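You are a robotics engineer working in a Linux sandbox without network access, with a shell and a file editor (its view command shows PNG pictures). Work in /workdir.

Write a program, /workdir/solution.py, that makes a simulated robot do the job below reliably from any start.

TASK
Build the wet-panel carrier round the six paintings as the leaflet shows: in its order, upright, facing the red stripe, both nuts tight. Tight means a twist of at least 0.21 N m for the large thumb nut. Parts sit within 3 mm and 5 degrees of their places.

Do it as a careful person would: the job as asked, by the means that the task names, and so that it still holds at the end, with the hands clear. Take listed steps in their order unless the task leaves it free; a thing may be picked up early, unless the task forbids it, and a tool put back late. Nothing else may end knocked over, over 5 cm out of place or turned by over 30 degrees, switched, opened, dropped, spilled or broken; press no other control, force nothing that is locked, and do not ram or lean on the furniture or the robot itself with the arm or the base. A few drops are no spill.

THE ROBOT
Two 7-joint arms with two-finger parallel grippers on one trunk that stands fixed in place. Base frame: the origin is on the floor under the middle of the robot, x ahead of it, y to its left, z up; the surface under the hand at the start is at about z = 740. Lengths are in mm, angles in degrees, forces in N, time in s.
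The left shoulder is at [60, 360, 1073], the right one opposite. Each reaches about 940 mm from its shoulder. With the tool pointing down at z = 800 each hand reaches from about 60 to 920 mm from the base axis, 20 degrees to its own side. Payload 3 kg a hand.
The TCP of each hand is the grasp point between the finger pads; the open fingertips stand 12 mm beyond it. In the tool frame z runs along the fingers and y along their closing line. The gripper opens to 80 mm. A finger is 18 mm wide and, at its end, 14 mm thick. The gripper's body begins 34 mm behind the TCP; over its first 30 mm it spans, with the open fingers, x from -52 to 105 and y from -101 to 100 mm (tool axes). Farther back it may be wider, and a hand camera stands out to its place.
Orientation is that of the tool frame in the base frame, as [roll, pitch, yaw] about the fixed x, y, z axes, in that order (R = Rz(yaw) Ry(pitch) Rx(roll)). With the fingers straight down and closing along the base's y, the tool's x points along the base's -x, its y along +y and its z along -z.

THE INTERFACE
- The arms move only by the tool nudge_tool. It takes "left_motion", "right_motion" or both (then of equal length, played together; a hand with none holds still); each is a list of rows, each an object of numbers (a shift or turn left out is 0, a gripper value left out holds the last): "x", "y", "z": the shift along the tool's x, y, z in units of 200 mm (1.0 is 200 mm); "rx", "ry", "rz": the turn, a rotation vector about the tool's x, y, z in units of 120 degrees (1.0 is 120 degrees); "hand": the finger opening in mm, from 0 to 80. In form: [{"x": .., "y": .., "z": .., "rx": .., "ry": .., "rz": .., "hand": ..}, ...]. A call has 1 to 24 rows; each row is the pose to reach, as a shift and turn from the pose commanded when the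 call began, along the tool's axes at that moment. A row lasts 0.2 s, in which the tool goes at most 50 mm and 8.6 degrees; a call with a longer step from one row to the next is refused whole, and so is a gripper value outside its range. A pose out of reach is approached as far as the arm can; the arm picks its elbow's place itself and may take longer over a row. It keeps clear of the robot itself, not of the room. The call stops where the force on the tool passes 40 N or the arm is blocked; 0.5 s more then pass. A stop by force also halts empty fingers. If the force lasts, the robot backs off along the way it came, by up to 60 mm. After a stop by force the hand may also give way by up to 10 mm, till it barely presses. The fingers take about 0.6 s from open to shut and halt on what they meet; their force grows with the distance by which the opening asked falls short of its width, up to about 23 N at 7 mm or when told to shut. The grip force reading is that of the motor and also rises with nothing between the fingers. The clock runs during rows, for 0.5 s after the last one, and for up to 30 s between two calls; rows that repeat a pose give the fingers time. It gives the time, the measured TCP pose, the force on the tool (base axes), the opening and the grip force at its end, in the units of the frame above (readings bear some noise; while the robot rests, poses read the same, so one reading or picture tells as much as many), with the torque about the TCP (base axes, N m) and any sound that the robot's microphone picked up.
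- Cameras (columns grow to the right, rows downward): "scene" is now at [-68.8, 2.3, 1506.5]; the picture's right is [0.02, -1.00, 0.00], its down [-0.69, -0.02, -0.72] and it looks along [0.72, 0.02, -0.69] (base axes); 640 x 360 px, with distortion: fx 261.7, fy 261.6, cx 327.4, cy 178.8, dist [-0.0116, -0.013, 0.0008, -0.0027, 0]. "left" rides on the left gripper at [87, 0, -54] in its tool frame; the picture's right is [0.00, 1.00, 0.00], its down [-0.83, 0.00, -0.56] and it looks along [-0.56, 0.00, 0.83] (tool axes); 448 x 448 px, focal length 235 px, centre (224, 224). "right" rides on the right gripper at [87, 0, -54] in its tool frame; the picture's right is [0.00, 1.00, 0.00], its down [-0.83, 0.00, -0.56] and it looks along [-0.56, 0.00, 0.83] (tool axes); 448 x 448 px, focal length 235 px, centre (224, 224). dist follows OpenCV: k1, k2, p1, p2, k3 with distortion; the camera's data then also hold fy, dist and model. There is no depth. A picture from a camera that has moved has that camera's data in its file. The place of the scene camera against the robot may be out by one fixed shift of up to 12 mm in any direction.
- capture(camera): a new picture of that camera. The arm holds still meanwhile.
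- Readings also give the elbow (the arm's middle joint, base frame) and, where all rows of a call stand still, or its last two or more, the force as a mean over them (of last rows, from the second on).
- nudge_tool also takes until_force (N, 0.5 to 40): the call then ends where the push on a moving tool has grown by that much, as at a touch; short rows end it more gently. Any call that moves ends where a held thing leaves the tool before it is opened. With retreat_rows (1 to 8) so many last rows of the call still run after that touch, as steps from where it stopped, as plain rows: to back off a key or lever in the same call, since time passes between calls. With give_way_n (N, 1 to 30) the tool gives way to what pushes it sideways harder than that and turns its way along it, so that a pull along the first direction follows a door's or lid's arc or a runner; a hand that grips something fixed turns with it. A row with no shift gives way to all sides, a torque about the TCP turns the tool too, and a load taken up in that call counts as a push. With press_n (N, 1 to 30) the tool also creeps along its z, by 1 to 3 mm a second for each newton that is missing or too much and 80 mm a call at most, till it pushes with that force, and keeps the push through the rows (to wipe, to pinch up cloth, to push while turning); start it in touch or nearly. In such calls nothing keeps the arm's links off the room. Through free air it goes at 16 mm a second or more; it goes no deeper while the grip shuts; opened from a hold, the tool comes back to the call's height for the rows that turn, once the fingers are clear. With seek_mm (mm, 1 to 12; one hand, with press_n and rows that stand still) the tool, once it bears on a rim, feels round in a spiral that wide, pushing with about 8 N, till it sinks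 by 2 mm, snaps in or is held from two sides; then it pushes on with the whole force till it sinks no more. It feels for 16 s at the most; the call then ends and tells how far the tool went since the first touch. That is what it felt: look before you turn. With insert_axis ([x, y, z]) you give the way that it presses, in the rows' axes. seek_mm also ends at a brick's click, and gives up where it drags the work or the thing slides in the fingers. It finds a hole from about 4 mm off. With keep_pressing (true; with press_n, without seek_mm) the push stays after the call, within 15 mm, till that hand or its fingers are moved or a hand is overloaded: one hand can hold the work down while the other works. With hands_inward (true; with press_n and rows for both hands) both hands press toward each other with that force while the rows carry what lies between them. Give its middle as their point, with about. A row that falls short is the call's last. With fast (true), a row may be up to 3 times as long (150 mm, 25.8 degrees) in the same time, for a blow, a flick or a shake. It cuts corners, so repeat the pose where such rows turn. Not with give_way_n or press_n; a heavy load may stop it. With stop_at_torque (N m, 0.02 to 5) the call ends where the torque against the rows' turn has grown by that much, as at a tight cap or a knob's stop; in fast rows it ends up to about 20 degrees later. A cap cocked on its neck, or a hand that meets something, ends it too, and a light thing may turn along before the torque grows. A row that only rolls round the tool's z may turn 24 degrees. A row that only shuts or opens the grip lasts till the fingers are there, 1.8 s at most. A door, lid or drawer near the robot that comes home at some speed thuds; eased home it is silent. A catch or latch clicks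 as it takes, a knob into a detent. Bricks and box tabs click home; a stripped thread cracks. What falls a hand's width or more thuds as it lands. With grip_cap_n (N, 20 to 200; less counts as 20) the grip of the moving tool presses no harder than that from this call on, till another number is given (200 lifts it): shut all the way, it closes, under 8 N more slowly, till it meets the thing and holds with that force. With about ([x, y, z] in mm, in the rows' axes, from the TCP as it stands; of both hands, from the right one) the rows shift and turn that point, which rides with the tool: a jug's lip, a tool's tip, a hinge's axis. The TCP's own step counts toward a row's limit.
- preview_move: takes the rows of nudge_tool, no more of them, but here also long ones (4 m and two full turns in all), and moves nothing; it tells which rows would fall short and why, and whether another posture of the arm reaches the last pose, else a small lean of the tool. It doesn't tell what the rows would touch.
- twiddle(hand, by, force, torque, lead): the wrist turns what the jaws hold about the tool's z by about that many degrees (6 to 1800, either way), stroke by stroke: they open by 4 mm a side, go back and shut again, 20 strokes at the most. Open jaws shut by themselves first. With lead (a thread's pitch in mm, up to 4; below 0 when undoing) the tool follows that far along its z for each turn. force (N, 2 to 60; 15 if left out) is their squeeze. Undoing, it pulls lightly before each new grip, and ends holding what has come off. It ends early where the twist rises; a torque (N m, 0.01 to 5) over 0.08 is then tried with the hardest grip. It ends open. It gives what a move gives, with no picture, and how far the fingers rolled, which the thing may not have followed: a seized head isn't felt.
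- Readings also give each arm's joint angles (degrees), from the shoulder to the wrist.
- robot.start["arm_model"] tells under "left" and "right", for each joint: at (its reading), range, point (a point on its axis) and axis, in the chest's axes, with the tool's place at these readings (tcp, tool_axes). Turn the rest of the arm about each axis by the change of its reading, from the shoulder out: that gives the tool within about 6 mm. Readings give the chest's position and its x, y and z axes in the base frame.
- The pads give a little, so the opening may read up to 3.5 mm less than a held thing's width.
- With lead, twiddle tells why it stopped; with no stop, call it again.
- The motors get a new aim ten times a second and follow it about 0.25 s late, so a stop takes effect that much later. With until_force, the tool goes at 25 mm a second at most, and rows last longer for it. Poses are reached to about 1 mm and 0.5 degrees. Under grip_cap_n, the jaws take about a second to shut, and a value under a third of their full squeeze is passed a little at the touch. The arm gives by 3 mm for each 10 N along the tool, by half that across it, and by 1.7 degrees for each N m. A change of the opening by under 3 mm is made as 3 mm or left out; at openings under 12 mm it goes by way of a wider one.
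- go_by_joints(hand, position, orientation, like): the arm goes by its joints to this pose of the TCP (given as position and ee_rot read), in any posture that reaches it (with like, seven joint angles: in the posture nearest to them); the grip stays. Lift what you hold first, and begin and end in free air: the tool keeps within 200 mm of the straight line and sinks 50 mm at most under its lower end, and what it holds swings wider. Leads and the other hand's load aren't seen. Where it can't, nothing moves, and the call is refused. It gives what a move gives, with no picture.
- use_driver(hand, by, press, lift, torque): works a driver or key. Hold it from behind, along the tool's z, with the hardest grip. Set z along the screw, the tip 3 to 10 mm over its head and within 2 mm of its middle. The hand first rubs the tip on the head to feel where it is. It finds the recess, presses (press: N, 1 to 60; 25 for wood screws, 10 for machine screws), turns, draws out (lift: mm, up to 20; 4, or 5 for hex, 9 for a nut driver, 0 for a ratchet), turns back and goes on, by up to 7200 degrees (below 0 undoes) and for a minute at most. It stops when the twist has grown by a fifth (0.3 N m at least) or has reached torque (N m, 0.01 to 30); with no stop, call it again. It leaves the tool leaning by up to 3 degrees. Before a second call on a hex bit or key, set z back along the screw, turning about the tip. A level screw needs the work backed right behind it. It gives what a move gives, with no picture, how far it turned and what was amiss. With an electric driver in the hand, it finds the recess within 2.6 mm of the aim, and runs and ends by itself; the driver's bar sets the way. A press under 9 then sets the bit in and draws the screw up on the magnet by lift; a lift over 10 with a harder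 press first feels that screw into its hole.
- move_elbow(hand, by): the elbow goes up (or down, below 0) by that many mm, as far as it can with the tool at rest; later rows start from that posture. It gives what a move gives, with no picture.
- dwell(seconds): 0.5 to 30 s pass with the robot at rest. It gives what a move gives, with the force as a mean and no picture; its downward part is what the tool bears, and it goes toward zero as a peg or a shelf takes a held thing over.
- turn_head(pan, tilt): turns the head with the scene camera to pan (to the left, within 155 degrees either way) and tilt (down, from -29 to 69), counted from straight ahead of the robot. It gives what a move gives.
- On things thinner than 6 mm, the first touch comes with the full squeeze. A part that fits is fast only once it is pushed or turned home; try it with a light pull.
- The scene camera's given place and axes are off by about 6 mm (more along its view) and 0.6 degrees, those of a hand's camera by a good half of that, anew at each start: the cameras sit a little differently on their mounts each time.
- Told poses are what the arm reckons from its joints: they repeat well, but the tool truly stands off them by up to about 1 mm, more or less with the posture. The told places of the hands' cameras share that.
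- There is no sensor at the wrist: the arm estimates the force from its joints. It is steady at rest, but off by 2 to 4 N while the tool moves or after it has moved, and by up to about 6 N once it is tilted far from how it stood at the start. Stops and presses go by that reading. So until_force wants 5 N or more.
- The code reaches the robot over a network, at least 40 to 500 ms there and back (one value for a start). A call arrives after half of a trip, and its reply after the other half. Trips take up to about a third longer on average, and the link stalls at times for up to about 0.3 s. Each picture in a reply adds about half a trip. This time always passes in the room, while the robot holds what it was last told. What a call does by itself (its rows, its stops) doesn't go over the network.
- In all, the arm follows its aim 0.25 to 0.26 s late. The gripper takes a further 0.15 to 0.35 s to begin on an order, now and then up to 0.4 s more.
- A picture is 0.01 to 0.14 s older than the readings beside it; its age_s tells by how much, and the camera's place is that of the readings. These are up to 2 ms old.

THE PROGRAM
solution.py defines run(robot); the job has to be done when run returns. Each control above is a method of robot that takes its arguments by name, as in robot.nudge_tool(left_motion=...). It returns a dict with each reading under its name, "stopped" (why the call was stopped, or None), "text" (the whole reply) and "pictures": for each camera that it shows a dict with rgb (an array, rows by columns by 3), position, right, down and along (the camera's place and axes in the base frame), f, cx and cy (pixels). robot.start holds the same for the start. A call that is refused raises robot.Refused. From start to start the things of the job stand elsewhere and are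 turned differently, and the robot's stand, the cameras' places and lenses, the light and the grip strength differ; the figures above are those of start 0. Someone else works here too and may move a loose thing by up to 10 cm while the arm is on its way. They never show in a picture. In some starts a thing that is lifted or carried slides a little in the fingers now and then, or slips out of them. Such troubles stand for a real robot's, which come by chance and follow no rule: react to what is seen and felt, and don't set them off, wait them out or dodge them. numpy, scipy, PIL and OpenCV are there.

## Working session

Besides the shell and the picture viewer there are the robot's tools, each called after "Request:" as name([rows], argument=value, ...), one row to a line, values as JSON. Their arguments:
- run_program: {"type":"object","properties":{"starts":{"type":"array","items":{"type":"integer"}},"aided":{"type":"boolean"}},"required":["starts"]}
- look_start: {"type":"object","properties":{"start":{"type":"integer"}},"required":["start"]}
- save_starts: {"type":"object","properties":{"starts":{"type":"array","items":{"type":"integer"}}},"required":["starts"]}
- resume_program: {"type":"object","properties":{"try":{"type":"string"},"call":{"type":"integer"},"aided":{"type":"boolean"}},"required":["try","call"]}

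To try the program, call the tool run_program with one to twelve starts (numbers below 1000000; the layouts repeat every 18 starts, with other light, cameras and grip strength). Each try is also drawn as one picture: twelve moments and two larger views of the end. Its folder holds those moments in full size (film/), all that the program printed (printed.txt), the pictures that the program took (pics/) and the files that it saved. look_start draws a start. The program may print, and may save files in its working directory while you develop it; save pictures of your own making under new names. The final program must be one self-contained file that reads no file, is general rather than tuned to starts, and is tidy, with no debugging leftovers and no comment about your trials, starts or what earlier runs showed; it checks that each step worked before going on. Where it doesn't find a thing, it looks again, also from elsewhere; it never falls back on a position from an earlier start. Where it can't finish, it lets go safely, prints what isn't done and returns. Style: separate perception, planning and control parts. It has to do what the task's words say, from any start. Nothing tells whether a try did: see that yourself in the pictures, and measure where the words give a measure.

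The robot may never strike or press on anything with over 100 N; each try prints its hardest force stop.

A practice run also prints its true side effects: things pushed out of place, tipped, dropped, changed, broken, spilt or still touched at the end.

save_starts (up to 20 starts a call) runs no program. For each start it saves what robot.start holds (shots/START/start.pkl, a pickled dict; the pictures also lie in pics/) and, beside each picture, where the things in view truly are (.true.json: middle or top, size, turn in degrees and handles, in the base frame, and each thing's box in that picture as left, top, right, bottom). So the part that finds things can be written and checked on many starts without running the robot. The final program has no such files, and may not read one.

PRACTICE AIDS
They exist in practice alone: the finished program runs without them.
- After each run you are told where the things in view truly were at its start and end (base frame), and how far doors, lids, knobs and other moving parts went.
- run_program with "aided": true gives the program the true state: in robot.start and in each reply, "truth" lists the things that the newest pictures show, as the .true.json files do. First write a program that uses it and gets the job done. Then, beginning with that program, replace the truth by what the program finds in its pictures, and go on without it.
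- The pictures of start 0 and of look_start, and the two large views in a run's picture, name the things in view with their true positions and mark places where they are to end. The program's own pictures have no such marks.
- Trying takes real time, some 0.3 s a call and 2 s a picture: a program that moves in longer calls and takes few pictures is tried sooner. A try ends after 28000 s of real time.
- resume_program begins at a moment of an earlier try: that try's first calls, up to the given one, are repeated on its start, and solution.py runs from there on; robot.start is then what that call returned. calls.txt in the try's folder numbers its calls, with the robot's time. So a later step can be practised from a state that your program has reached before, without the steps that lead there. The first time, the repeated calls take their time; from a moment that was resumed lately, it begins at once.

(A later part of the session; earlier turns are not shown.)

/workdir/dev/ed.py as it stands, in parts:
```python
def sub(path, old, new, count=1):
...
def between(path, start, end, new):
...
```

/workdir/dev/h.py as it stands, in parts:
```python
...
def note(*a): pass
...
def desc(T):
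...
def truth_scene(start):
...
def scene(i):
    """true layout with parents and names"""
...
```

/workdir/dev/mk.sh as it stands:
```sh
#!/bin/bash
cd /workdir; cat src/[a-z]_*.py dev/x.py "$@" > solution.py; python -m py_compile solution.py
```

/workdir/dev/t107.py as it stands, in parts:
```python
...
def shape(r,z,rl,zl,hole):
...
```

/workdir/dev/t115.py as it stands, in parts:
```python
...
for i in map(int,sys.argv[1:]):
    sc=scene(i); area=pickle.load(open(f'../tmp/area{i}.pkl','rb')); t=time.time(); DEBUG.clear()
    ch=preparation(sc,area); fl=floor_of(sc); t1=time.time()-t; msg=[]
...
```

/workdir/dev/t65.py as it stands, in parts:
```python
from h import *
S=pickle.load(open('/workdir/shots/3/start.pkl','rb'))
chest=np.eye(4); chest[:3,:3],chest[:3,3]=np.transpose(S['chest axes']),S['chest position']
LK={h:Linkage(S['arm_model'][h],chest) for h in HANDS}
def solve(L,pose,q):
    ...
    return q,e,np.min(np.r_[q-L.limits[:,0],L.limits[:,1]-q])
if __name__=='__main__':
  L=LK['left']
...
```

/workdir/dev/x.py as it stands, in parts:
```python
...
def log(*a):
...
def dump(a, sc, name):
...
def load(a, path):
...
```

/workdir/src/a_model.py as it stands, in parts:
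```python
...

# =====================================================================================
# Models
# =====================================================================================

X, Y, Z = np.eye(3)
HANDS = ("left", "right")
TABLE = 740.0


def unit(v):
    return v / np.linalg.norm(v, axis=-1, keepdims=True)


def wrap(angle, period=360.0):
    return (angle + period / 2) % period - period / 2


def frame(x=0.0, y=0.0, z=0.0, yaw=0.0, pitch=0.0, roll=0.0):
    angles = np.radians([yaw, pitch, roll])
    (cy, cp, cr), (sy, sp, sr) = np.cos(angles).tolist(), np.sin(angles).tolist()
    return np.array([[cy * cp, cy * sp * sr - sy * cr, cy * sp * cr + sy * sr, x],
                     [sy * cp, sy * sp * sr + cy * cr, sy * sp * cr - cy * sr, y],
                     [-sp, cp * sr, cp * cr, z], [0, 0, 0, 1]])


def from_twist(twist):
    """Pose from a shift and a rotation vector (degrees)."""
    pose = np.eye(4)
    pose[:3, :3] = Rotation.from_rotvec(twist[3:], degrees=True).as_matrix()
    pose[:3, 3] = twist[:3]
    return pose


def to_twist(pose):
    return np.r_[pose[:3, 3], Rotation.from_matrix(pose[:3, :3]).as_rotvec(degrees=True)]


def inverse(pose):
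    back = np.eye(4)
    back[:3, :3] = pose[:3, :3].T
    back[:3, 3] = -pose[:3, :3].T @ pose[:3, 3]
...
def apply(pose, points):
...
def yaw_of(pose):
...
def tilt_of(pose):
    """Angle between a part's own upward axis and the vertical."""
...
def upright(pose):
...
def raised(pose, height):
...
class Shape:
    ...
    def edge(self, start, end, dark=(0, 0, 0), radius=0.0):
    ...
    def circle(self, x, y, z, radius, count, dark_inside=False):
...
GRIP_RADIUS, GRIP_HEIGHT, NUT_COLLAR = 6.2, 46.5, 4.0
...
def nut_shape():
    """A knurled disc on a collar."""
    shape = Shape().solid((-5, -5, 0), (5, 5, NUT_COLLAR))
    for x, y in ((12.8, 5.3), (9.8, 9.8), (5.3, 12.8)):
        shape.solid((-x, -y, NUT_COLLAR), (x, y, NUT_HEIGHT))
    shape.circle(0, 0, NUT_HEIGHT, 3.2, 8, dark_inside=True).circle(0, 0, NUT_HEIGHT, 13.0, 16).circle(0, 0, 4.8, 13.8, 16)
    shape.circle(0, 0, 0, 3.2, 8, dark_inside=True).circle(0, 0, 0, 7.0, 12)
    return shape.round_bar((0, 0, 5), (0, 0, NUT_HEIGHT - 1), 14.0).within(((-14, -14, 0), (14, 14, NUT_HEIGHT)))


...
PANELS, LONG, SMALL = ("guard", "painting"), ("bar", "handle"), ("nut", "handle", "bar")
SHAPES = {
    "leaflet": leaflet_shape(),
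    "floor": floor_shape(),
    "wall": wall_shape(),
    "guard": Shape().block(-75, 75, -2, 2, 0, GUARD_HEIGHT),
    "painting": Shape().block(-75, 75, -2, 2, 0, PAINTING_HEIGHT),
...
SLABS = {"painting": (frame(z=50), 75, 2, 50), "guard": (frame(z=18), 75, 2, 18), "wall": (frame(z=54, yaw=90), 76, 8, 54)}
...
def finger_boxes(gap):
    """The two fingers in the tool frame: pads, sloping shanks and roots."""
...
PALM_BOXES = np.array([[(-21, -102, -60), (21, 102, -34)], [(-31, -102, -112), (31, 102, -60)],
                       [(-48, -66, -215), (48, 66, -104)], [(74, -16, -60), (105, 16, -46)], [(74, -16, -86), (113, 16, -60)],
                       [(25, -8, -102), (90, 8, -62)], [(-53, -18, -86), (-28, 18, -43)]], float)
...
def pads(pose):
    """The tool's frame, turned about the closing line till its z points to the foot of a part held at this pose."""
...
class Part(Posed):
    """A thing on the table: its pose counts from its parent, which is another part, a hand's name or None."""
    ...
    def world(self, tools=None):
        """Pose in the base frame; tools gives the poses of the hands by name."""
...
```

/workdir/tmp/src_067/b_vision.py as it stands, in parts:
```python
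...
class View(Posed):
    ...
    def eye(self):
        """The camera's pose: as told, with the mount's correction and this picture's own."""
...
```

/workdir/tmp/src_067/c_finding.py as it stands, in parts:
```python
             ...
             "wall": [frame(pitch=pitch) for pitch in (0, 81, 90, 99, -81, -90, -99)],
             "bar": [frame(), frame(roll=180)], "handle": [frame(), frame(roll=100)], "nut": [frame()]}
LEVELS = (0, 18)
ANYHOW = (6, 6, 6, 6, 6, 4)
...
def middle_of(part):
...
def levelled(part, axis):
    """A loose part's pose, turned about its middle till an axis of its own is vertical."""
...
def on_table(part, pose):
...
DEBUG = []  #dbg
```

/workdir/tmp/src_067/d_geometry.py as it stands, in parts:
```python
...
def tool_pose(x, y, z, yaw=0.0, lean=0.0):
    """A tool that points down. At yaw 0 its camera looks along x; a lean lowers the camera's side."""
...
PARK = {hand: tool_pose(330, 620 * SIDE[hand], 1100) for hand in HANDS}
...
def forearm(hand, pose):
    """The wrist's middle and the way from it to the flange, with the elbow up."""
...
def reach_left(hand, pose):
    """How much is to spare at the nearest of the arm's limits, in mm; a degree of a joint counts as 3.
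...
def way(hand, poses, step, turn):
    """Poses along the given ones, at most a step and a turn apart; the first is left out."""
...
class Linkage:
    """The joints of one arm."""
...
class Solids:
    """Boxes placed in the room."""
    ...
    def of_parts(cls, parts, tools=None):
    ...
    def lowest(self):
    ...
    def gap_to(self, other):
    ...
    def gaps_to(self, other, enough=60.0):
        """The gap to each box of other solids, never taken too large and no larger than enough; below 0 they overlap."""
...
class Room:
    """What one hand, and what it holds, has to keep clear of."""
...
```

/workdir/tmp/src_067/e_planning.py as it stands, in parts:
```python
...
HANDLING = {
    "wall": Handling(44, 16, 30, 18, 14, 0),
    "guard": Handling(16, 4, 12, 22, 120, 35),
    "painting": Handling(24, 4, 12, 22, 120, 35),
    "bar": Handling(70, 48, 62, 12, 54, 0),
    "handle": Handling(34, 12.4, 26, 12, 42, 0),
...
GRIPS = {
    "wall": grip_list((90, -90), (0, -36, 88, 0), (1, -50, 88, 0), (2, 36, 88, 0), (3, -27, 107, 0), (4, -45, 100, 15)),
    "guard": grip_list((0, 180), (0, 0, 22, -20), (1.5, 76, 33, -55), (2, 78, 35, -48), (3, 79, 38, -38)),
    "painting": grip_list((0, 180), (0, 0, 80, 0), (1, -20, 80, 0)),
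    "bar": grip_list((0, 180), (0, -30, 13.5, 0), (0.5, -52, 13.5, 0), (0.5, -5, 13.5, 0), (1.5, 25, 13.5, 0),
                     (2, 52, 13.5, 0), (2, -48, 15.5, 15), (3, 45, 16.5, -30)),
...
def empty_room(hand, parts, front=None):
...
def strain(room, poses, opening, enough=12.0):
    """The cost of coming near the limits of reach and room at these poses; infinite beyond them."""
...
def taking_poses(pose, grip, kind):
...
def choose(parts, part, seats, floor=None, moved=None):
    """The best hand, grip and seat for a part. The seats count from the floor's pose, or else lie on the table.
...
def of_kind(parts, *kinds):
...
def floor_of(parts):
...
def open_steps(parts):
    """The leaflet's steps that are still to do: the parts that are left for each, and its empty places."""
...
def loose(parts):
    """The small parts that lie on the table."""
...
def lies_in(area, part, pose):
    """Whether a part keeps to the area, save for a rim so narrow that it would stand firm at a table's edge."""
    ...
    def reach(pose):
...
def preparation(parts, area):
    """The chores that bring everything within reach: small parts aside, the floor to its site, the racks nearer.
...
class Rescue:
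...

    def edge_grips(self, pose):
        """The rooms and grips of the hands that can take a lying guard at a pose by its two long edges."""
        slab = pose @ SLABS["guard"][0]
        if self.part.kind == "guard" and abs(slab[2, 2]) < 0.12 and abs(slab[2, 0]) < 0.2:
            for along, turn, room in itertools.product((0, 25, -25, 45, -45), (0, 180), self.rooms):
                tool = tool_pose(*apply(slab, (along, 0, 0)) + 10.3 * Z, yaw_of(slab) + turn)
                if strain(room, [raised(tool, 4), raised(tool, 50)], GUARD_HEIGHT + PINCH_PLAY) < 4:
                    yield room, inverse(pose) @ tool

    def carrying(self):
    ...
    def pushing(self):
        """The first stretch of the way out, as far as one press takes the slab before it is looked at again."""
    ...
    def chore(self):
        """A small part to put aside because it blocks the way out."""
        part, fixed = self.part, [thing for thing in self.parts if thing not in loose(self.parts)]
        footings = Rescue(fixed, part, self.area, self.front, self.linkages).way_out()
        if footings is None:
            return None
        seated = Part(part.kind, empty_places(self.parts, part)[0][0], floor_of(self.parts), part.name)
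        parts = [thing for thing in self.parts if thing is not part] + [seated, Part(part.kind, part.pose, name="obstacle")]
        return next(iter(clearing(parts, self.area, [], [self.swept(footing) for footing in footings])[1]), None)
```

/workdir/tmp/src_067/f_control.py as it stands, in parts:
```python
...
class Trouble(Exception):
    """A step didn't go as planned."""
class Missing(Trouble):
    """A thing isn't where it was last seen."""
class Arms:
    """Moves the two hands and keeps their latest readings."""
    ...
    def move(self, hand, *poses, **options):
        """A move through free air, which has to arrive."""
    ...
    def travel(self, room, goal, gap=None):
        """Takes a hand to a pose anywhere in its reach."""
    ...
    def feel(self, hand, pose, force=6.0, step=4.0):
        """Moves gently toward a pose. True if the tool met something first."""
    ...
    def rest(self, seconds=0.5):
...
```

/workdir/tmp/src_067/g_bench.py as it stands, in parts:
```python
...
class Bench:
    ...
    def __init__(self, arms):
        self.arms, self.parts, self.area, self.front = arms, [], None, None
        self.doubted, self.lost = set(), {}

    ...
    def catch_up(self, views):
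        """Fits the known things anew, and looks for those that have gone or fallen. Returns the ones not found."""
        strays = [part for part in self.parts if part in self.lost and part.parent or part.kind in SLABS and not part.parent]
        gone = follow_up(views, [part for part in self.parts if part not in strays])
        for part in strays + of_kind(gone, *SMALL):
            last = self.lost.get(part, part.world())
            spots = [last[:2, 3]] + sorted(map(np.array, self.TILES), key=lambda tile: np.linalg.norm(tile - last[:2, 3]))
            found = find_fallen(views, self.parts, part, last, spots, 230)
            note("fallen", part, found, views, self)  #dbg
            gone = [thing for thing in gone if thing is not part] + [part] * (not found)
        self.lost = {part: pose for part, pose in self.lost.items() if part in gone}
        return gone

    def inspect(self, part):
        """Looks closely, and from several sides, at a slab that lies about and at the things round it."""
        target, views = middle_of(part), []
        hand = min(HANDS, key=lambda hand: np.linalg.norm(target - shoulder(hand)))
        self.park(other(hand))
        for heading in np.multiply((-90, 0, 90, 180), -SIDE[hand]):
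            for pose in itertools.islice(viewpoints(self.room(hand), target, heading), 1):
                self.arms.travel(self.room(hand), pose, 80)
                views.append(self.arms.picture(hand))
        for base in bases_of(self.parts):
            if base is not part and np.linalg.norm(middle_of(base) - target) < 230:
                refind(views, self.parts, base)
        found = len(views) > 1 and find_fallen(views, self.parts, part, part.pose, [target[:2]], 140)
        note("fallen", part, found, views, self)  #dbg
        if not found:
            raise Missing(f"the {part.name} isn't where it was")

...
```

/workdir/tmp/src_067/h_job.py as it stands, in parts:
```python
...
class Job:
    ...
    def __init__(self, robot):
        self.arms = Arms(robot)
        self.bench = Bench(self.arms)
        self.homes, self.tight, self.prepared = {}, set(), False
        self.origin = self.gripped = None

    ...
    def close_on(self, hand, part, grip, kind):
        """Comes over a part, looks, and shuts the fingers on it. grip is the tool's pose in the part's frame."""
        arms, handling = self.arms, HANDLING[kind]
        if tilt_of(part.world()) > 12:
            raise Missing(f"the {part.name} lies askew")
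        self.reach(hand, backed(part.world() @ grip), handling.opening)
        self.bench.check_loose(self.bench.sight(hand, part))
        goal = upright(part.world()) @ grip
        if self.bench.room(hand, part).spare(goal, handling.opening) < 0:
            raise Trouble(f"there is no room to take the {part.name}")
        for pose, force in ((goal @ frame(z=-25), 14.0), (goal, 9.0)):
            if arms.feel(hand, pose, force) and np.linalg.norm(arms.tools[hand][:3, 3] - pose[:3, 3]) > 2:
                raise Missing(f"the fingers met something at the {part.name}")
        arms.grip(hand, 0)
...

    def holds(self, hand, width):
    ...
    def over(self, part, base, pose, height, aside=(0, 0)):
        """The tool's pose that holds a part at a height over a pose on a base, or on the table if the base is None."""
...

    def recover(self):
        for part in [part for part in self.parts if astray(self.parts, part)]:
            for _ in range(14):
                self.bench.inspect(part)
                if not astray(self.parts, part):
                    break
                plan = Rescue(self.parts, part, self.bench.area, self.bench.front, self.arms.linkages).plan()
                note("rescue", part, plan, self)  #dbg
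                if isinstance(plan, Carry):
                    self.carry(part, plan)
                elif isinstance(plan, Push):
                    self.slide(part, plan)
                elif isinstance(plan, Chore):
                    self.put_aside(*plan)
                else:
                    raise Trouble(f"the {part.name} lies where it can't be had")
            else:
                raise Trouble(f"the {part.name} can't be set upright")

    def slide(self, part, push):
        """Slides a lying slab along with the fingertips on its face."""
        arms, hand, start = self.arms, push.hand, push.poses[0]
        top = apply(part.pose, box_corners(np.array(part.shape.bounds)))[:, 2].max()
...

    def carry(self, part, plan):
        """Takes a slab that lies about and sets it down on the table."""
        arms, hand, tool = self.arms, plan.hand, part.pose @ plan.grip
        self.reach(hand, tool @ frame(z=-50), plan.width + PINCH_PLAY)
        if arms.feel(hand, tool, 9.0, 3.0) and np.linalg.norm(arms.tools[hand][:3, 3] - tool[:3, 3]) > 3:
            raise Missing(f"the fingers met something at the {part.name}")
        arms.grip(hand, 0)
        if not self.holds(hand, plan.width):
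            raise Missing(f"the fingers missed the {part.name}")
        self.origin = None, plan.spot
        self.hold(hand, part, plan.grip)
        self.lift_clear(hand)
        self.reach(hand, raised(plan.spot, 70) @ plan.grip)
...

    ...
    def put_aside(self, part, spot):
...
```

View /workdir/tmp/m1.png

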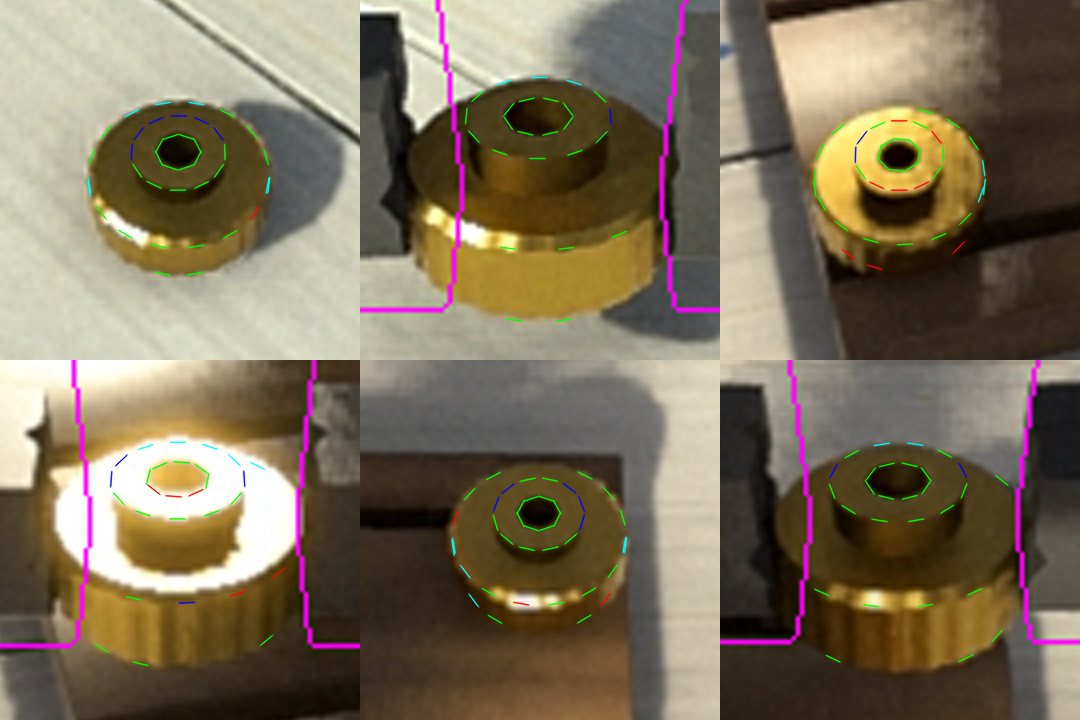

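```bash
cd /workdir/dev; python - <<'E'
from ed import *
sub('a_model.py','shape.circle(0, 0, 0, 3.2, 8, dark_inside=True).circle(0, 0, 0, 7.0, 12)',
 'shape.circle(0, 0, 0, 3.2, 8, dark_inside=True).circle(0, 0, 0, 6.8, 10).circle(0, 0, NUT_COLLAR, 6.8, 10)')
sub('c_finding.py','''             "bar": [frame(), frame(roll=180)], "handle": [frame(), frame(roll=100)], "nut": [frame()]}''',
'''             "bar": [frame(), frame(roll=180)], "handle": [frame(), frame(roll=100)],
             "nut": [frame(), frame(roll=180)] + [frame(yaw=yaw, roll=90) for yaw in range(0, 360, 45)]}''')
between('e_planning.py','''# =====================================================================================
# Planning: setting up a slab''','    def edge_grips(self, pose):','''# =====================================================================================
# Planning: setting up a part that has fallen
# =====================================================================================

# A pinch is a grip and the stance in which it lets a part be set down. It helps if that is, or is well on the way to, upright.
Pinch = namedtuple("Pinch", "cost helps stance pose")
Carry = namedtuple("Carry", "hand grip width spot")
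Push = namedtuple("Push", "hand gap poses")
# A cost, how far from a slab's side and from its top the fingers take it, and their lean.
CORNER_WAYS = ((0, 14, 14, 45), (0.3, 14, 14, 30), (0.3, 14, 14, 60), (0.6, 15, 25, 72), (0.6, 30, 15, 10),
               (2, 1, 4, 50), (2, 0, 7, 66))
# The points by which small parts are rolled over. A cost and the fingers' leans before and after; a cost and a place on the pads.
ROLL_POINTS = {"nut": [(0, 0, 9)], "handle": [(-50, 0, 23), (50, 0, 23)], "bar": []}
ROLLS = ((0, 30, -58), (0.4, 30, -50), (0.8, -50, 30), (4, 0, 0))
PAD_PLACES = ((0, 0, 0), (0.3, 0, 5), (0.6, 0, 9), (1.2, 5.5, 10), (1.2, -5.5, 10))
# How much wider than a part the fingers come, and how far from the table's edge a slab's middle has to stay.
PINCH_PLAY, EDGE_MARGIN = 13.0, 22.0


def corner_pinches(kind):
    """Pinches on a slab's faces near a corner, which stand it upright or on its side."""
    (middle, width, _, height), pinches = SLABS[kind], []
    for turn in {"guard": (0, 180), "painting": (0,), "wall": (0, 90, -90)}[kind]:
        stance, sideways = frame(pitch=turn) @ inverse(middle), turn % 180 > 0
        wide, high = (height, width) if sideways else (width, height)
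        for end, camera, (cost, along, down, lean) in itertools.product((0, 180), (0, 180), CORNER_WAYS):
            tool = frame(yaw=end) @ tool_pose(wide - along, 0, max(high - down, 0), 0, -lean) @ frame(yaw=camera)
            if Solids([(tool, PALM_BOXES)]).lowest() > 5 - high:
                pinches.append(Pinch(cost + 4 * sideways, not sideways, stance, inverse(stance) @ tool))
    return pinches


def rolling_pinches(kind, pose):
    """Pinches that roll a small part about the closing line by nearly a quarter turn, or carry it as it lies."""
    heading, pinches = np.degrees(np.arctan2(pose[1, 2], pose[0, 2])), []
    for point, turn in itertools.product(ROLL_POINTS[kind], range(0, 360, 30 if tilt_of(pose) > 160 else 180)):
        for (cost, before, after), (depth_cost, x, z) in itertools.product(ROLLS, PAD_PLACES):
            grip = inverse(pose) @ tool_pose(*apply(pose, point), heading + turn, before) @ frame(-x, 0, -z)
            stance = tool_pose(0, 0, 0, 0, after) @ inverse(grip)
            stance = on_table(Part(kind, stance), frame(*-apply(stance, np.mean(SHAPES[kind].bounds, axis=0))) @ stance)
            helps = tilt_of(stance) < tilt_of(pose) - 50
            hand = Solids([(stance @ grip, np.concatenate([finger_boxes(HANDLING[kind].width), PALM_BOXES]))])
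            if (helps or before == after) and hand.lowest() > TABLE - 1.5:
                pinches.append(Pinch(cost + depth_cost, helps, stance, grip))
    return pinches


def empty_places(parts, part):
    return next(places for left, places in open_steps(parts) if part in left)


def step_cost(parts, part):
    """The cost of taking a part from where it is to one of the empty places of its step."""
    return min(choose(parts, part, seats, floor_of(parts).pose).cost for seats in empty_places(parts, part))


def astray(parts, part):
    """Whether a part lies about, or is a slab that stands where it can't be taken in the usual way."""
    if part.parent is None and part.kind in SLABS:
        return tilt_of(part.pose) > 3 or step_cost(parts, part) == np.inf
    return part in loose(parts) and tilt_of(part.pose) > 50


class Rescue:
    """Plans the next move toward setting a part upright: it is pinched and set down at a free place in a better stance."""

    def __init__(self, parts, part, area, front, linkages, failed=()):
        """failed holds the poses of the tool at which pinches have come to nothing."""
        self.parts, self.part, self.area, self.front, self.linkages, self.failed = parts, part, area, front, linkages, failed
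        self.rooms = [empty_room(hand, [thing for thing in parts if thing is not part], front) for hand in HANDS]
        self.width = HANDLING[part.kind].width

    def pinches(self, pose):
        return rolling_pinches(self.part.kind, pose)

    def plan(self):
        """A carry; None if there is none."""
        xs = np.arange(self.area[0][0] + 60, self.area[1][0] - 60, 20)
        best = sorted(self.fitting(self.part.pose, 2.0), key=lambda answer: answer[0])[:4]
        return next(filter(None, (self.carry(room, pinch.pose, self.width, pinch.stance, xs) for _, room, pinch in best)), None)

    def fitting(self, pose, wanted):
        """The pinches that fit the part at a pose with the wanted room, each with its cost and the room of its hand."""
        for room, pinch in itertools.product(self.rooms, self.pinches(pose)):
            tools = [pose @ pinch.pose @ frame(z=-back) for back in (0, 25, 50)]
            if all(room.spare(tool, self.width + PINCH_PLAY) > wanted for tool in tools):
                leeway = min(self.linkages[room.hand].leeway(room.hand, tool) for tool in tools[::2] + [raised(tools[0], 120)])
                if leeway > wanted:
                    spare = room.spare(tools[0], self.width + PINCH_PLAY)
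                    again = sum(np.abs(to_twist(inverse(tool) @ tools[0])).max() < 20 for tool in self.failed)
                    yield pinch.cost + max(15 - leeway, 0) / 5 + max(12 - spare, 0) / 4 + 5 * again, room, pinch

    def next_cost(self, pose):
        """The cost of going on from a pose of the part."""
        if (abs(pose[2, 2]) if self.part.kind == "guard" else pose[2, 2]) < 0.9:
            return 0.0 if any(pinch.helps for _, _, pinch in self.fitting(pose, 8.0)) else np.inf
        twin = Part(self.part.kind, on_table(self.part, upright(pose)), name=self.part.name)
        return step_cost([twin if part is self.part else part for part in self.parts], twin) / 2

    def carry(self, room, grip, width, stance, xs):
        """A carry with a grip to the best free place near by, in a stance and at one of the xs; None if there is none."""
        (low, high), start, best = self.area, middle_of(self.part), (np.inf, None)
        grid = itertools.product(xs, np.arange(low[1] + 75, high[1] - 75, 30))
        for way_cost, x, y in sorted((np.hypot(x - start[0], y - start[1]) / 250, x, y) for x, y in grid):
            for yaw in range(0, 360, 20) if way_cost < best[0] else ():
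                pose = on_table(self.part, frame(x, y, 0, yaw) @ stance)
                gap, tool = Solids([(pose, self.part.shape.hull)]).gap_to(room.things), raised(pose @ grip, 3)
                cost = way_cost + max(50 - gap, 0) / 20 if gap > 15 else np.inf
                if cost < best[0]:
                    cost += strain(room, [tool, tool @ frame(z=-50), raised(tool, 80)], width + PINCH_PLAY, 15.0)
                if cost < best[0]:
                    best = min(best, (cost + self.next_cost(pose), Carry(room.hand, grip, width, pose)), key=lambda answer: answer[0])
        return best[1]


class SlabRescue(Rescue):
    """If no finger gets under a slab, it first has to overhang the table's edge.

    A guard is carried there by its edges, and the wider slabs are slid there.
    """

    def __init__(self, parts, part, *more):
        super().__init__(parts, part, *more)
        self.corners, self.slab = corner_pinches(part.kind), part.pose @ SLABS[part.kind][0]
        self.footing = frame(*self.slab[:2, 3], TABLE, yaw_of(self.slab))
        self.flat = inverse(self.footing) @ on_table(part, levelled(part, SLABS[part.kind][0][:3, 1]))
        self.gap = 8.0 if part.kind == "guard" else 40.0

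    def pinches(self, pose):
        return self.corners

    def plan(self):
        """A carry, a push, or a chore that clears the way for one; None if nothing helps."""
        plan = super().plan()
        if plan is None and self.front and abs(self.slab[2, 1]) > 0.9:
            plan = self.carrying() or self.pushing() or self.chore()
        return plan

''')
sub('e_planning.py','footings = Rescue(fixed, part','footings = SlabRescue(fixed, part')
between('h_job.py','    def recover(self):','    def slide(self, part, push):','''    def recover(self):
        bench = self.bench
        for part in [part for part in self.parts if astray(self.parts, part) or part in bench.unchecked and not part.parent]:
            rescue = SlabRescue if part.kind in SLABS else Rescue
            for _ in range(14):
                bench.inspect(part)
                if not astray(self.parts, part):
                    break
                plan = rescue(self.parts, part, bench.area, bench.front, self.arms.linkages, self.failed_pinches).plan()
                note("rescue", part, plan, self)  #dbg
                if isinstance(plan, Carry):
                    self.carry(part, plan)
                elif isinstance(plan, Push):
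                    self.slide(part, plan)
                elif isinstance(plan, Chore):
                    self.put_aside(*plan)
                else:
                    raise Trouble(f"the {part.name} lies where it can't be had")
            else:
                raise Trouble(f"the {part.name} can't be set upright")

''')
between('h_job.py','    def carry(self, part, plan):','        self.origin = None, plan.spot','''    def carry(self, part, plan):
        """Takes a part that lies about and sets it down on the table."""
        arms, hand, tool = self.arms, plan.hand, part.pose @ plan.grip
        self.failed_pinches.append(tool)
        self.reach(hand, tool @ frame(z=-50), plan.width + PINCH_PLAY)
        if arms.feel(hand, tool, 9.0, 3.0) and np.linalg.norm(arms.tools[hand][:3, 3] - tool[:3, 3]) > 3:
            raise Missing(f"the fingers met something at the {part.name}")
        arms.grip(hand, 0)
        if not self.holds(hand, plan.width):
            raise Missing(f"the fingers missed the {part.name}")
        self.failed_pinches.pop()
''')
sub('h_job.py','self.homes, self.tight, self.prepared = {}, set(), False','self.homes, self.tight, self.prepared, self.failed_pinches = {}, set(), False, []')
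sub('g_bench.py','self.doubted, self.lost = set(), {}','self.doubted, self.lost, self.unchecked = set(), {}, set()')
sub('g_bench.py','''        strays = [part for part in self.parts if part in self.lost and part.parent or part.kind in SLABS and not part.parent]
''','''        self.unchecked.update(of_kind(self.lost, *SMALL))
        strays = [part for part in self.parts
                  if (part in self.lost if part.parent else part.kind in SLABS or tilt_of(part.pose) > 12)]
''')
sub('g_bench.py','''at a slab that lies about and at the things round it."""
''','''at a part that has fallen and at the things round it."""
        self.unchecked.discard(part)
''')
E
cat ../tmp/t115_old.txt; grep -n "pinch_list\|\.upright\|Rescue(" ../src/*.py *.py | cut -c1-150
```

```text
0 t16 bfr [666  61 152] ['r c0.3 g0 a135', 'l c0.4 g0 a180']
../src/e_planning.py:508:class SlabRescue(Rescue):
../src/e_planning.py:601:        footings = SlabRescue(fixed, part, self.area, self.front, self.linkages).way_out()
t80.py:8:        t0=time.time(); R=Rescue(sc,p,area,front,LK); plan=R.plan(); dt='%.0fs'%(time.time()-t0)
t82.py:14:    R=Rescue(sc,p,area,front,LK); P=R.presses()
```

```bash
cd /workdir/dev; python - <<'E'
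from ed import *
between('e_planning.py','def rolling_pinches(kind, pose):','def empty_places','''def rolling_pinches(kind, pose):
    """Pinches that roll a small part toward upright about the closing line, as far as the hand can, or carry it as it lies."""
    heading, tilt, pinches = np.degrees(np.arctan2(pose[1, 2], pose[0, 2])), tilt_of(pose), []
    rolls = ROLLS if tilt > 60 else ((0, tilt / 2, -tilt / 2), (0, -tilt / 2, tilt / 2))
    for point, turn in itertools.product(ROLL_POINTS[kind], range(0, 360, 30 if tilt > 160 else 180)):
        for (cost, before, after), (depth_cost, x, z) in itertools.product(rolls, PAD_PLACES):
            grip = inverse(pose) @ tool_pose(*apply(pose, point), heading + turn, before) @ frame(-x, 0, -z)
            stance = tool_pose(0, 0, 0, 0, after) @ inverse(grip)
            stance = on_table(Part(kind, stance), stance)
            helps = tilt_of(stance) < max(tilt - 50, 1)
            hand = Solids([(stance @ grip, np.concatenate([finger_boxes(HANDLING[kind].width), PALM_BOXES]))])
            if (helps or before == after) and hand.lowest() > TABLE - 1.5:
                pinches.append(Pinch(cost + depth_cost, helps, stance, grip))
    return pinches


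''')
sub('e_planning.py','return part in loose(parts) and tilt_of(part.pose) > 50','return part in loose(parts) and tilt_of(part.pose) > ASKEW')
sub('g_bench.py','or tilt_of(part.pose) > 12)]','or tilt_of(part.pose) > ASKEW)]')
sub('h_job.py','if tilt_of(part.world()) > 12:','if tilt_of(part.world()) > ASKEW:')
sub('e_planning.py','''# How much wider than a part the fingers come, and how far from the table's edge a slab's middle has to stay.
PINCH_PLAY, EDGE_MARGIN = 13.0, 22.0''','''# The tilt up to which a part is taken in the usual way, how much wider than a part the fingers come to pinch it, and
# how far from the table's edge a slab's middle has to stay.
ASKEW, PINCH_PLAY, EDGE_MARGIN = 12.0, 13.0, 22.0''')
E
head -8 t80.py; sed -n 120,175p h.py
```

```text
from t65 import *
import time
FRONT=[499,400,449,350,449,450,400,449,448,399,498,400,448,351,350,350,299,400]
def play(sc,p,area,front,ims=None):
    out=[]; ex=[]
    for n in range(12):
        if not astray(sc,p): out.append('ok'); break
        t0=time.time(); R=Rescue(sc,p,area,front,LK); plan=R.plan(); dt='%.0fs'%(time.time()-t0)
def scene(i):
    """true layout with parents and names"""
    sc=truth_scene(i)
    for p,n in zip([p for p in sc if p.kind=='painting'],('purple','blue','green','yellow','orange','red')): p.name=n+' painting'
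    for p in sc:
        for kinds,base in ((('wall',),'stand'),(('guard','painting'),'rack')):
            if p.kind in kinds: p.attach(min([b for b in sc if b.kind==base],key=lambda b:np.linalg.norm(b.pose[:3,3]-p.pose[:3,3])))
    sc.append(Part('leaflet',frame(990,117,TABLE,-86) if i==11 else pickle.load(open(f'/workdir/tmp/leaf{i}.pkl','rb'))))
    return sc

def _attach(self, parent, tools=None):
    pose = self.world(tools); self.parent, self.pose = parent, np.eye(4); self.pose = inverse(self.world(tools)) @ pose
Part.attach = _attach

def clean_views(run, calls, gaps=None, cams=None):
    """views of a clean run, by call number; the other hand counts as parked"""
    import json
    run = '/workdir/runs/' + run
    cams = cams or {n: Camera(n) for n in HANDS}
    caps = [int(l.split()[0]) for l in open(run + '/calls.txt') if 'capture' in l]
    F = sorted([f for f in glob.glob(run + '/pics/*.png') if not f.split('/')[-1].startswith('000')], key=lambda f: int(f.split('/')[-1].split('_')[0]))
    M = dict(zip(caps, F)); V = []
    for k, c in enumerate(caps[:calls] if isinstance(calls, int) else calls):
        pic = json.load(open(M[c][:-3] + 'json')); pic['rgb'] = np.array(Image.open(M[c]).convert('RGB'))
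        g = gaps[k] if gaps else 80
        V.append(View(cams[M[c].split('_')[-1][:-4]], pic, dict(PARK), {h: g for h in HANDS}))
    return V, cams

def assembled(pose, nuts=1):
    fl = Part('floor', pose); sc = [fl]
    for name, places in LEAFLET:
        kind = name.split()[-1]
        for seats in places[:nuts if kind == 'nut' else 9]: sc.append(Part(kind, seats[0], fl, name))
    return sc
```

```bash
cd /workdir/dev; grep -n "LK" t65.py | head -3; cat > t136.py <<'E'
from h import *
import time
S0=pickle.load(open('/workdir/shots/3/start.pkl','rb')); chest=np.eye(4); chest[:3,:3],chest[:3,3]=np.transpose(S0['chest axes']),S0['chest position']
LK={h:Linkage(S0['arm_model'][h],chest) for h in HANDS}
FRONT=[499,400,449,350,449,450,400,449,448,399,498,400,448,351,350,350,299,400]
def built(i,upto):
    sc=scene(i); area=pickle.load(open(f'../tmp/area{i}.pkl','rb')); f=f'../tmp/prep{i}.pkl'
    if not os.path.exists(f): pickle.dump([(sc.index(c.part),c.goal) for c in preparation(sc,area)],open(f,'wb'))
    for k,g in pickle.load(open(f,'rb')): sc[k].pose=g
    fl=floor_of(sc)
    while True:
        left,places=next(open_steps(sc))
        if left[0].kind==upto: return sc,area,left[0]
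        left[0].parent,left[0].pose=fl,places[0][0]
def settle(p):
    ax=np.eye(3)[2]
    t=tilt_of(p.pose)
    if t<30 or t>150: return on_table(p,levelled(p,ax))
    if p.kind=='nut':
        h=np.degrees(np.arctan2(p.pose[1,2],p.pose[0,2])); return on_table(p,frame(*middle_of(p),h,90)@frame(z=-7))
    return p.pose
if __name__=='__main__':
  for i in map(int,sys.argv[1:]):
    rng=np.random.default_rng(i)
    for kind,att in (('nut',frame(roll=180)),('handle',frame(roll=100))):
        sc,area,p=built(i,kind); home=p.pose
        for n in range(2):
            others=Solids.of_parts([q for q in sc if q is not p])
            while True:
                p.pose=on_table(p,frame(*(home[:2,3]+rng.normal(0,50,2)),0,yaw_of(home)+rng.normal(0,25)+180*rng.integers(2))@att)
                if Solids.of_parts([p]).gap_to(others)>3 and lies_in(area,p,p.pose): break
            out=[]; m0=middle_of(p)
            for step in range(6):
                if not astray(sc,p): out.append('ok %.1f'%step_cost(sc,p)); break
                t0=time.time(); plan=Rescue(sc,p,area,FRONT[i],LK).plan(); dt=time.time()-t0
                if plan is None: out.append('NONE %.0fs'%dt); break
                lean=lambda T:np.degrees(np.arcsin(-T[2,0]))
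                out.append('%s %.0f>%.0f t%.0f d%.0f %.0fs'%(plan.hand[0],lean(p.pose@plan.grip),lean(plan.spot@plan.grip),tilt_of(plan.spot),np.linalg.norm((plan.spot-p.pose)[:2,3]),dt))
                p.pose=plan.spot; p.pose=settle(p)
            print(i,kind,np.round(m0[:2]),out,flush=True)
E
timeout 560 python t136.py 0 1 2 3; cat ../tmp/t115_old.txt
```

```text
4:LK={h:Linkage(S['arm_model'][h],chest) for h in HANDS}
16:  L=LK['left']
0 t16 bfr [666  61 152] ['r c0.3 g0 a135', 'l c0.4 g0 a180']Traceback (most recent call last):
  File "/workdir/dev/t136.py", line 26, in <module>
    sc,area,p=built(i,kind); home=p.pose
              ~~~~~^^^^^^^^
  File "/workdir/dev/t136.py", line 8, in built
    if not os.path.exists(f): pickle.dump([(sc.index(c.part),c.goal) for c in preparation(sc,area)],open(f,'wb'))
                                                                              ~~~~~~~~~~~^^^^^^^^^
TypeError: 'NoneType' object is not iterable
```

```bash
cd /workdir/dev; rm -f ../tmp/prep*.pkl; cat ../tmp/t115_old.txt; ps aux | grep t115 | head -3; sed -n 1,12p t65.py
```

```text
0 t16 bfr [666  61 152] ['r c0.3 g0 a135', 'l c0.4 g0 a180']
agent    18450  0.0  0.0   4320  2628 ?        S    01:40   0:00 grep t115
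from h import *
S=pickle.load(open('/workdir/shots/3/start.pkl','rb'))
chest=np.eye(4); chest[:3,:3],chest[:3,3]=np.transpose(S['chest axes']),S['chest position']
LK={h:Linkage(S['arm_model'][h],chest) for h in HANDS}
def solve(L,pose,q):
    q=q.astype(float).copy(); mid=L.limits.mean(1); half=(L.limits[:,1]-L.limits[:,0])/2
    for it in range(40):
        now,J=L.forward(q); miss=np.r_[pose[:3,3]-now[:3,3],to_twist(pose@inverse(now))[3:]]
        W=np.r_[1,1,1,4,4,4]; J=J*W[:,None]; miss=miss*W
        u=(q-mid)/half; w=(0.02+3*u**6)
        d=np.linalg.solve(J.T@J+np.diag(w*0.3+.01),J.T@miss-(0.3*w*(q-mid)*.3 if it<30 else 0))
        q=np.clip(q+d*min(1,25/np.abs(d).max()),*L.limits.T)
```

```bash
cd /workdir/dev; cat > t137.py <<'E'
from h import *
import h,time
i=int(sys.argv[1]); sc=scene(i); area=pickle.load(open(f'../tmp/area{i}.pkl','rb'))
ch=preparation(sc,area); print(ch and [c.part.name for c in ch]); print([(round(d[1],1),d[3],round(d[4],1),d[5]) for d in DEBUG if d[0]=='site'][:12])
for p in of_kind(sc,'guard'):
    for hand in HANDS:
        room=empty_room(hand,[q for q in sc if q is not p])
        for g in GRIPS['guard']:
            T=taking_poses(p.world(),g,'guard'); r=min(reach_left(hand,t) for t in T)
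            if r>0 and g.cost: 
                G=[Solids([(T[0],PALM_BOXES[k:k+1])]).gaps_to(room.things) for k in range(7)]
                names=[q.kind for q in sc if q is not p for b in q.shape.hull]
                print(hand,g.cost,g.end,'reach %.0f'%r,'spare %.1f'%min(room.spare(t,16) for t in T),[(k,names[g.argmin()],round(g.min(),1)) for k,g in enumerate(G) if g.min()<6])
E
timeout 560 python t137.py 0;  cat ../tmp/t115_old.txt
```

```text
None
[(0.0, 0, inf, 0), (np.float64(8.4), 4, inf, 0), (np.float64(8.6), 5, inf, 0), (np.float64(8.8), 5, inf, 0), (np.float64(8.9), 4, inf, 0), (np.float64(8.9), 4, inf, 0), (np.float64(9.0), 5, inf, 0), (np.float64(9.1), 5, inf, 0), (np.float64(9.1), 6, inf, 0), (np.float64(9.1), 5, inf, 0), (np.float64(9.2), 4, inf, 0), (np.float64(9.3), 4, inf, 0)]
left 1.5 0 reach 111 spare -33.9 [(1, 'floor', np.float64(-24.5)), (2, 'floor', np.float64(2.1))]
left 1.5 180 reach 122 spare -48.5 [(0, 'wall', np.float64(-24.9)), (1, 'wall', np.float64(-48.5)), (2, 'wall', np.float64(-10.7)), (5, 'wall', np.float64(-11.6)), (6, 'wall', np.float64(-27.7))]
left 2 0 reach 123 spare -33.9 [(1, 'floor', np.float64(-20.9)), (2, 'floor', np.float64(2.1))]
left 2 180 reach 133 spare -54.0 [(0, 'wall', np.float64(-24.4)), (1, 'wall', np.float64(-54.0)), (2, 'wall', np.float64(-10.1)), (5, 'wall', np.float64(-0.4)), (6, 'wall', np.float64(-26.3))]
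left 3 0 reach 140 spare -26.7 [(1, 'floor', np.float64(-11.3)), (2, 'floor', np.float64(2.1))]
left 3 180 reach 149 spare -51.1 [(0, 'wall', np.float64(-20.4)), (1, 'wall', np.float64(-51.1)), (2, 'wall', np.float64(-7.1)), (6, 'wall', np.float64(-27.5))]
right 1.5 0 reach 7 spare -33.9 [(1, 'floor', np.float64(-24.5)), (2, 'floor', np.float64(2.1))]
right 2 0 reach 5 spare -33.9 [(1, 'floor', np.float64(-20.9)), (2, 'floor', np.float64(2.1))]
left 1.5 180 reach 2 spare -15.3 [(1, 'floor', np.float64(1.2))]
left 2 180 reach 5 spare -13.8 [(1, 'floor', np.float64(4.8))]
left 3 180 reach 6 spare -1.0 []
right 1.5 0 reach 157 spare -62.6 [(0, 'wall', np.float64(-10.0)), (1, 'wall', np.float64(-58.3)), (2, 'wall', np.float64(-49.9)), (6, 'wall', np.float64(-16.5))]
right 2 0 reach 146 spare -54.8 [(0, 'wall', np.float64(-9.4)), (1, 'wall', np.float64(-54.8)), (2, 'wall', np.float64(-45.6)), (6, 'wall', np.float64(-17.0))]
right 3 0 reach 127 spare -42.9 [(0, 'wall', np.float64(-5.3)), (1, 'wall', np.float64(-42.9)), (2, 'wall', np.float64(-28.6)), (6, 'wall', np.float64(-13.7))]
0 t16 bfr [666  61 152] ['r c0.3 g0 a135', 'l c0.4 g0 a180']
```

```bash
cd /workdir/dev; cat > t138.py <<'E'
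from h import *
import h,time
i=int(sys.argv[1]); sc=scene(i); area=pickle.load(open(f'../tmp/area{i}.pkl','rb'))
floor_of(sc).pose=frame(666,61,TABLE,152)
sc=[p for p in sc if p.kind not in('wall',)+SMALL]
for p in of_kind(sc,'guard'):
    for hand in HANDS:
        room=empty_room(hand,[q for q in sc if q is not p])
        for g in GRIPS['guard']:
            T=taking_poses(p.world(),g,'guard'); r=min(reach_left(hand,t) for t in T)
            if r>0 and g.cost: 
                G=[Solids([(T[0],PALM_BOXES[k:k+1])]).gaps_to(room.things) for k in range(7)]
                names=[q.kind for q in sc if q is not p for b in q.shape.hull]
                print(hand,g.cost,g.end,'reach %.0f'%r,'spare %.1f'%min(room.spare(t,16) for t in T),[(k,names[g.argmin()],float(round(g.min(),1))) for k,g in enumerate(G) if g.min()<10])
E
timeout 560 python t138.py 0;  cat ../tmp/t115_old.txt
```

```text
left 1.5 0 reach 111 spare -19.0 []
left 1.5 180 reach 122 spare 3.2 [(6, 'stand', 3.2)]
left 2 0 reach 123 spare -10.6 []
left 2 180 reach 133 spare 6.3 []
left 3 0 reach 140 spare 2.4 [(0, 'painting', 8.1)]
left 3 180 reach 149 spare 4.3 [(0, 'painting', 7.6)]
right 1.5 0 reach 7 spare -52.5 []
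right 2 0 reach 5 spare -40.3 []
left 1.5 180 reach 2 spare -47.2 [(1, 'floor', -16.8), (2, 'floor', -47.2), (6, 'floor', -6.9)]
left 2 180 reach 5 spare -48.0 [(1, 'floor', -13.3), (2, 'floor', -48.0), (6, 'floor', -7.0)]
left 3 180 reach 6 spare -45.0 [(0, 'painting', 8.2), (1, 'floor', -3.7), (2, 'floor', -45.0), (6, 'floor', -5.0)]
right 1.5 0 reach 157 spare 3.6 [(6, 'stand', 3.6)]
right 2 0 reach 146 spare 5.5 []
right 3 0 reach 127 spare 3.4 [(0, 'painting', 7.9)]
0 t16 bfr [666  61 152] ['r c0.3 g0 a135', 'l c0.4 g0 a180']
1 t106 n [658  95  97] ['r c1.7 g0 a135', 'l c2.4 g2 a135']
```

```bash
cd /workdir/dev; cat > t139.py <<'E'
from h import *
import h,time
i=int(sys.argv[1]); sc=scene(i); area=pickle.load(open(f'../tmp/area{i}.pkl','rb'))
_r=h.rehearse
def r(parts):
    c,b=_r(parts); print('rehearse',np.round(floor_of(parts).pose[:2,3]),c,[(p.name,p.parent and p.parent.kind) for p in parts if p.kind in SLABS and p.parent.kind!='floor'][:3]); return c,b
h.rehearse=r
_f=h.free_spot
def f(now,built,index,*a):
    s=_f(now,built,index,*a); print(' spot',now[index].name,None if s is None else desc(s)); return s
h.free_spot=f
_c=h.clearing; n=[0]
def c(*a):
    n[0]+=1
    if n[0]>3: sys.exit()
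    return _c(*a)
h.clearing=c
preparation(sc,area)
E
timeout 560 python t139.py 0
```

```text
rehearse [806.  86.] inf [('wall', 'stand'), ('guard', 'rack'), ('wall', 'stand')]
rehearse [806.  86.] inf [('wall', 'stand'), ('guard', 'rack'), ('wall', 'stand')]
rehearse [686.  36.] inf [('wall', 'stand'), ('guard', 'rack'), ('wall', 'stand')]
rehearse [686.  36.] inf [('wall', 'stand'), ('guard', 'rack'), ('wall', 'stand')]
rehearse [666.  61.] inf [('guard', 'rack'), ('guard', 'rack'), ('purple painting', 'rack')]
rehearse [666.  61.] inf [('guard', 'rack'), ('guard', 'rack'), ('purple painting', 'rack')]
```

```bash
cd /workdir/dev; grep -h "^N slid guard" ../runs/06[1-4]*/log.txt | sort | uniq -c | sort -rn | head -30 | awk '{printf "%s:%s/%s  ",$1,$5,$6}'; echo; grep -h -B5 "^N slid guard" ../runs/064_start199/log.txt | cut -c1-260
```

```text
4:93/14.9  4:93/14.7  3:93/15.1  2:94/13.8  2:93/15.2  2:93/15.0  2:93/14.4  1:94/14.4  1:94/14.1  1:94/14.0  1:93/16.9  1:93/15.7  1:93/15.3  1:93/14.6  1:93/14.5  1:93/14.1  1:92/15.4  1:92/15.2  1:90/18.1  1:90/18.0  1:85/23.3  1:83/53.5  1:83/25.6  1:83/24.7  1:77/30.7  1:76/31.6  1:75/32.8  1:73/35.0  1:73/34.6  1:72/36.3  
  #177 capture right shot 36
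N hold guard k 0 [0.75 0.75] [-0. -0.  0.] T d[ 0.4 -0.2 -0.6] yaw 0.0 tilt 0
N over guard [-0.  -0.1  0.  -0.  -0.  -0. ] 0.69 base [ 0.2 -0.2 -0. ] T d[ 0.2 -0.3 -0.6] yaw 0.1 tilt 0
N dipped guard True [-0. -0.  0.]
  #178 nudge r 19 {'until_force': 8.0} [721.6, 102.3, 791.5] [-179.9, -19.9, 96.8] F [-2.2, 1.5, -0.2] M [0.08, -0.21, -0.04] gap 4.0 q [ 31  67   2  55  22  51 102] t 271.3 
N slid guard 92 15.2
--
  #226 capture left shot 44
N hold guard k 0 [0.79 0.79] [-0.  0. -0.] T d[ 0.1  0.4 -0.1] yaw 0.1 tilt 1
N over guard [-0.  -0.   0.   0.1 -0.   0. ] 0.8 base [-0.   0.   0.1] T d[ 0.1  0.4 -0.1] yaw 0.2 tilt 1
N dipped guard True [-0. -0.  0.]
  #227 nudge l 19 {'until_force': 8.0} [595.6, 88.6, 791.7] [179.4, -20.0, 97.0] F [1.8, -1.0, 2.7] M [-0.38, 0.15, -0.12] gap 4.0 q [ 30  39   0 104 -21  51 -37] t 345.3 
N slid guard 93 14.9
```

```bash
cd /workdir/dev; cat > t140.py <<'E'
from t136 import *
L=LK['left']; q=np.array([-6,47,2,143,106,91,-100.])
turns=Rotation.from_rotvec(L.axes*(q-L.at)[:,None],degrees=True).as_matrix(); chain=np.eye(4)
for turn,point,axis in zip(turns,L.points,L.axes):
    print(np.round(apply(chain,point)),np.round(chain[:3,:3]@axis,2)); chain=chain@np.r_[np.c_[turn,point-turn@point],[[0,0,0,1]]]
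T=chain@L.tool; print(T); print(forearm('left',T))
print(apply(T,[(-52,0,-44),(-52,0,-84),(-21,0,-34)]))
E
python t140.py; grep -E "^  #(13|15|19) " -A1 ../runs/065_start200/log.txt | cut -c1-400; python - <<'E'
import pickle
print(pickle.load(open('/workdir/runs/064_start200/front.pkl','rb')))
E
```

```text
[  60.  360. 1073.] [ 0.  0. -1.]
[  60.  360. 1073.] [-0.1   0.99  0.  ]
[ 290.  384. 1288.] [-0.73 -0.08 -0.68]
[ 346.  387. 1228.] [-0.08  1.   -0.03]
[361. 378. 836.] [0.17 0.04 0.98]
[361. 378. 836.] [-0.92 -0.35  0.17]
[385. 273. 749.] [-0.35  0.94  0.01]
[[ -0.94  -0.     0.35 419.64]
 [ -0.35   0.01  -0.94 179.54]
 [ -0.    -1.    -0.01 747.89]
 [  0.     0.     0.     1.  ]]
(array([272.52, 345.21, 786.65]), array([ 0.85,  0.32, -0.43]), array([ 0.91,  0.04, -0.41]))
[[452.89 238.99 748.17]
 [438.85 276.45 748.41]
 [427.37 218.75 748.1 ]]
  #13 nudge l 3 {'until_force': 15.0} [417.4, 175.8, 747.6] [-90.2, -0.1, -159.6] F [-0.1, 8.2, 2.0] M [0.15, 0.09, -0.69] gap 28.6 q [  -6   47    2  143  106   91 -100] t 852.4 
   rest [-0.1, 8.1, 1.8] [0.1, 0.09, -0.7]
  #15 nudge l 3 {'until_force': 15.0} [418.0, 172.0, 747.8] [-90.4, -0.2, -159.1] F [-3.5, 10.1, 2.9] M [0.34, 0.12, -0.46] gap 28.6 q [  -6   47    3  143  107   91 -100] t 855.5 
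   rest [-3.3, 10.0, 2.7] [0.32, 0.12, -0.46]
--
  #19 nudge l 4 {'until_force': 15.0} [418.4, 167.9, 747.1] [-90.2, -0.2, -158.8] F [3.7, 5.1, 1.4] M [0.15, 0.2, -0.94] gap 28.6 q [  -6   47    4  143  108   91 -101] t 861.2 stopped in row 4 (left hand): the force on the tool changed by as much as was asked; the commanded pose now lies on the row's line, as far along as the tool got
      stopped in row 4 (left hand): the force on the tool changed by as much as was asked; the commanded pose now lies on the row's line, as far along as the tool got
451.2492826833173
```

```bash
cd /workdir/dev; cat > e72.py <<'E'
def test(robot):
    a = Arms(robot)
    for h in HANDS: a.move(h, raised(a.tools[h], 1100 - a.tools[h][2, 3]), PARK[h])
    sc = truth_scene(3); fl = floor_of(sc); h = 'left'
    room = lambda h: Room(h, sc, a.tools, a.gaps)
    log(desc(fl.pose))
    for name, pose in (('table', tool_pose(620, 560, 790, 160, -62)), ('table', tool_pose(620, 560, 790, 160, -72)),
                       ('floor', fl.pose @ tool_pose(-30, -104, 66, -90, -62))):
        try: a.travel(room(h), raised(pose, 120), 20); a.move(h, pose, step=15.)
        except Trouble as t: log(name, t); continue
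        a.rest(); a.feel(h, raised(pose, -55), 7.0, 2.0); a.rest(); T = a.tools[h]
        log('N', name, desc(T), 'block', apply(T, [(-52, 0, -44), (-52, 0, -84)]), 'tip', apply(T, (-9.2, 0, 12)), a.reply[h + '_contact_force'], a.reply[h + '_moment'])
        a.move(h, raised(pose, 120))
E
./mk.sh dev/y.py dev/cont.py dev/e72.py; python - <<'E'
from h import *
sc=truth_scene(3); fl=floor_of(sc)
for pose in (tool_pose(620, 560, 790, 160, -62),fl.pose @ tool_pose(-30, -104, 66, -90, -62),fl.pose @ tool_pose(-10, -104, 66, -100, -62), fl.pose @ tool_pose(-140, 45, 66, 180, -62)):
    for h in HANDS: print(h,reach_left(h,pose),empty_room(h,sc).spare(pose,20),empty_room(h,sc).spare(raised(pose,-25),20))
E
```

```text
left 100.66527259681908 33.391054778270245 -16.08945221729755
right -268.60070796701154 33.391054778270245 -16.08945221729755
left -97.7644946228495 -38.203081611473294 -56.83715921148728
right 170.89958807268545 -38.203081611473294 -56.83715921148728
left -83.22931178661531 -38.203081611473294 -59.4544360216166
right 154.74917644259915 -38.203081611473294 -59.4544360216166
left 135.76827759825343 19.085490508062684 2.3910547782702167
right 90.6335033268082 19.085490508062684 2.3910547782702167
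```

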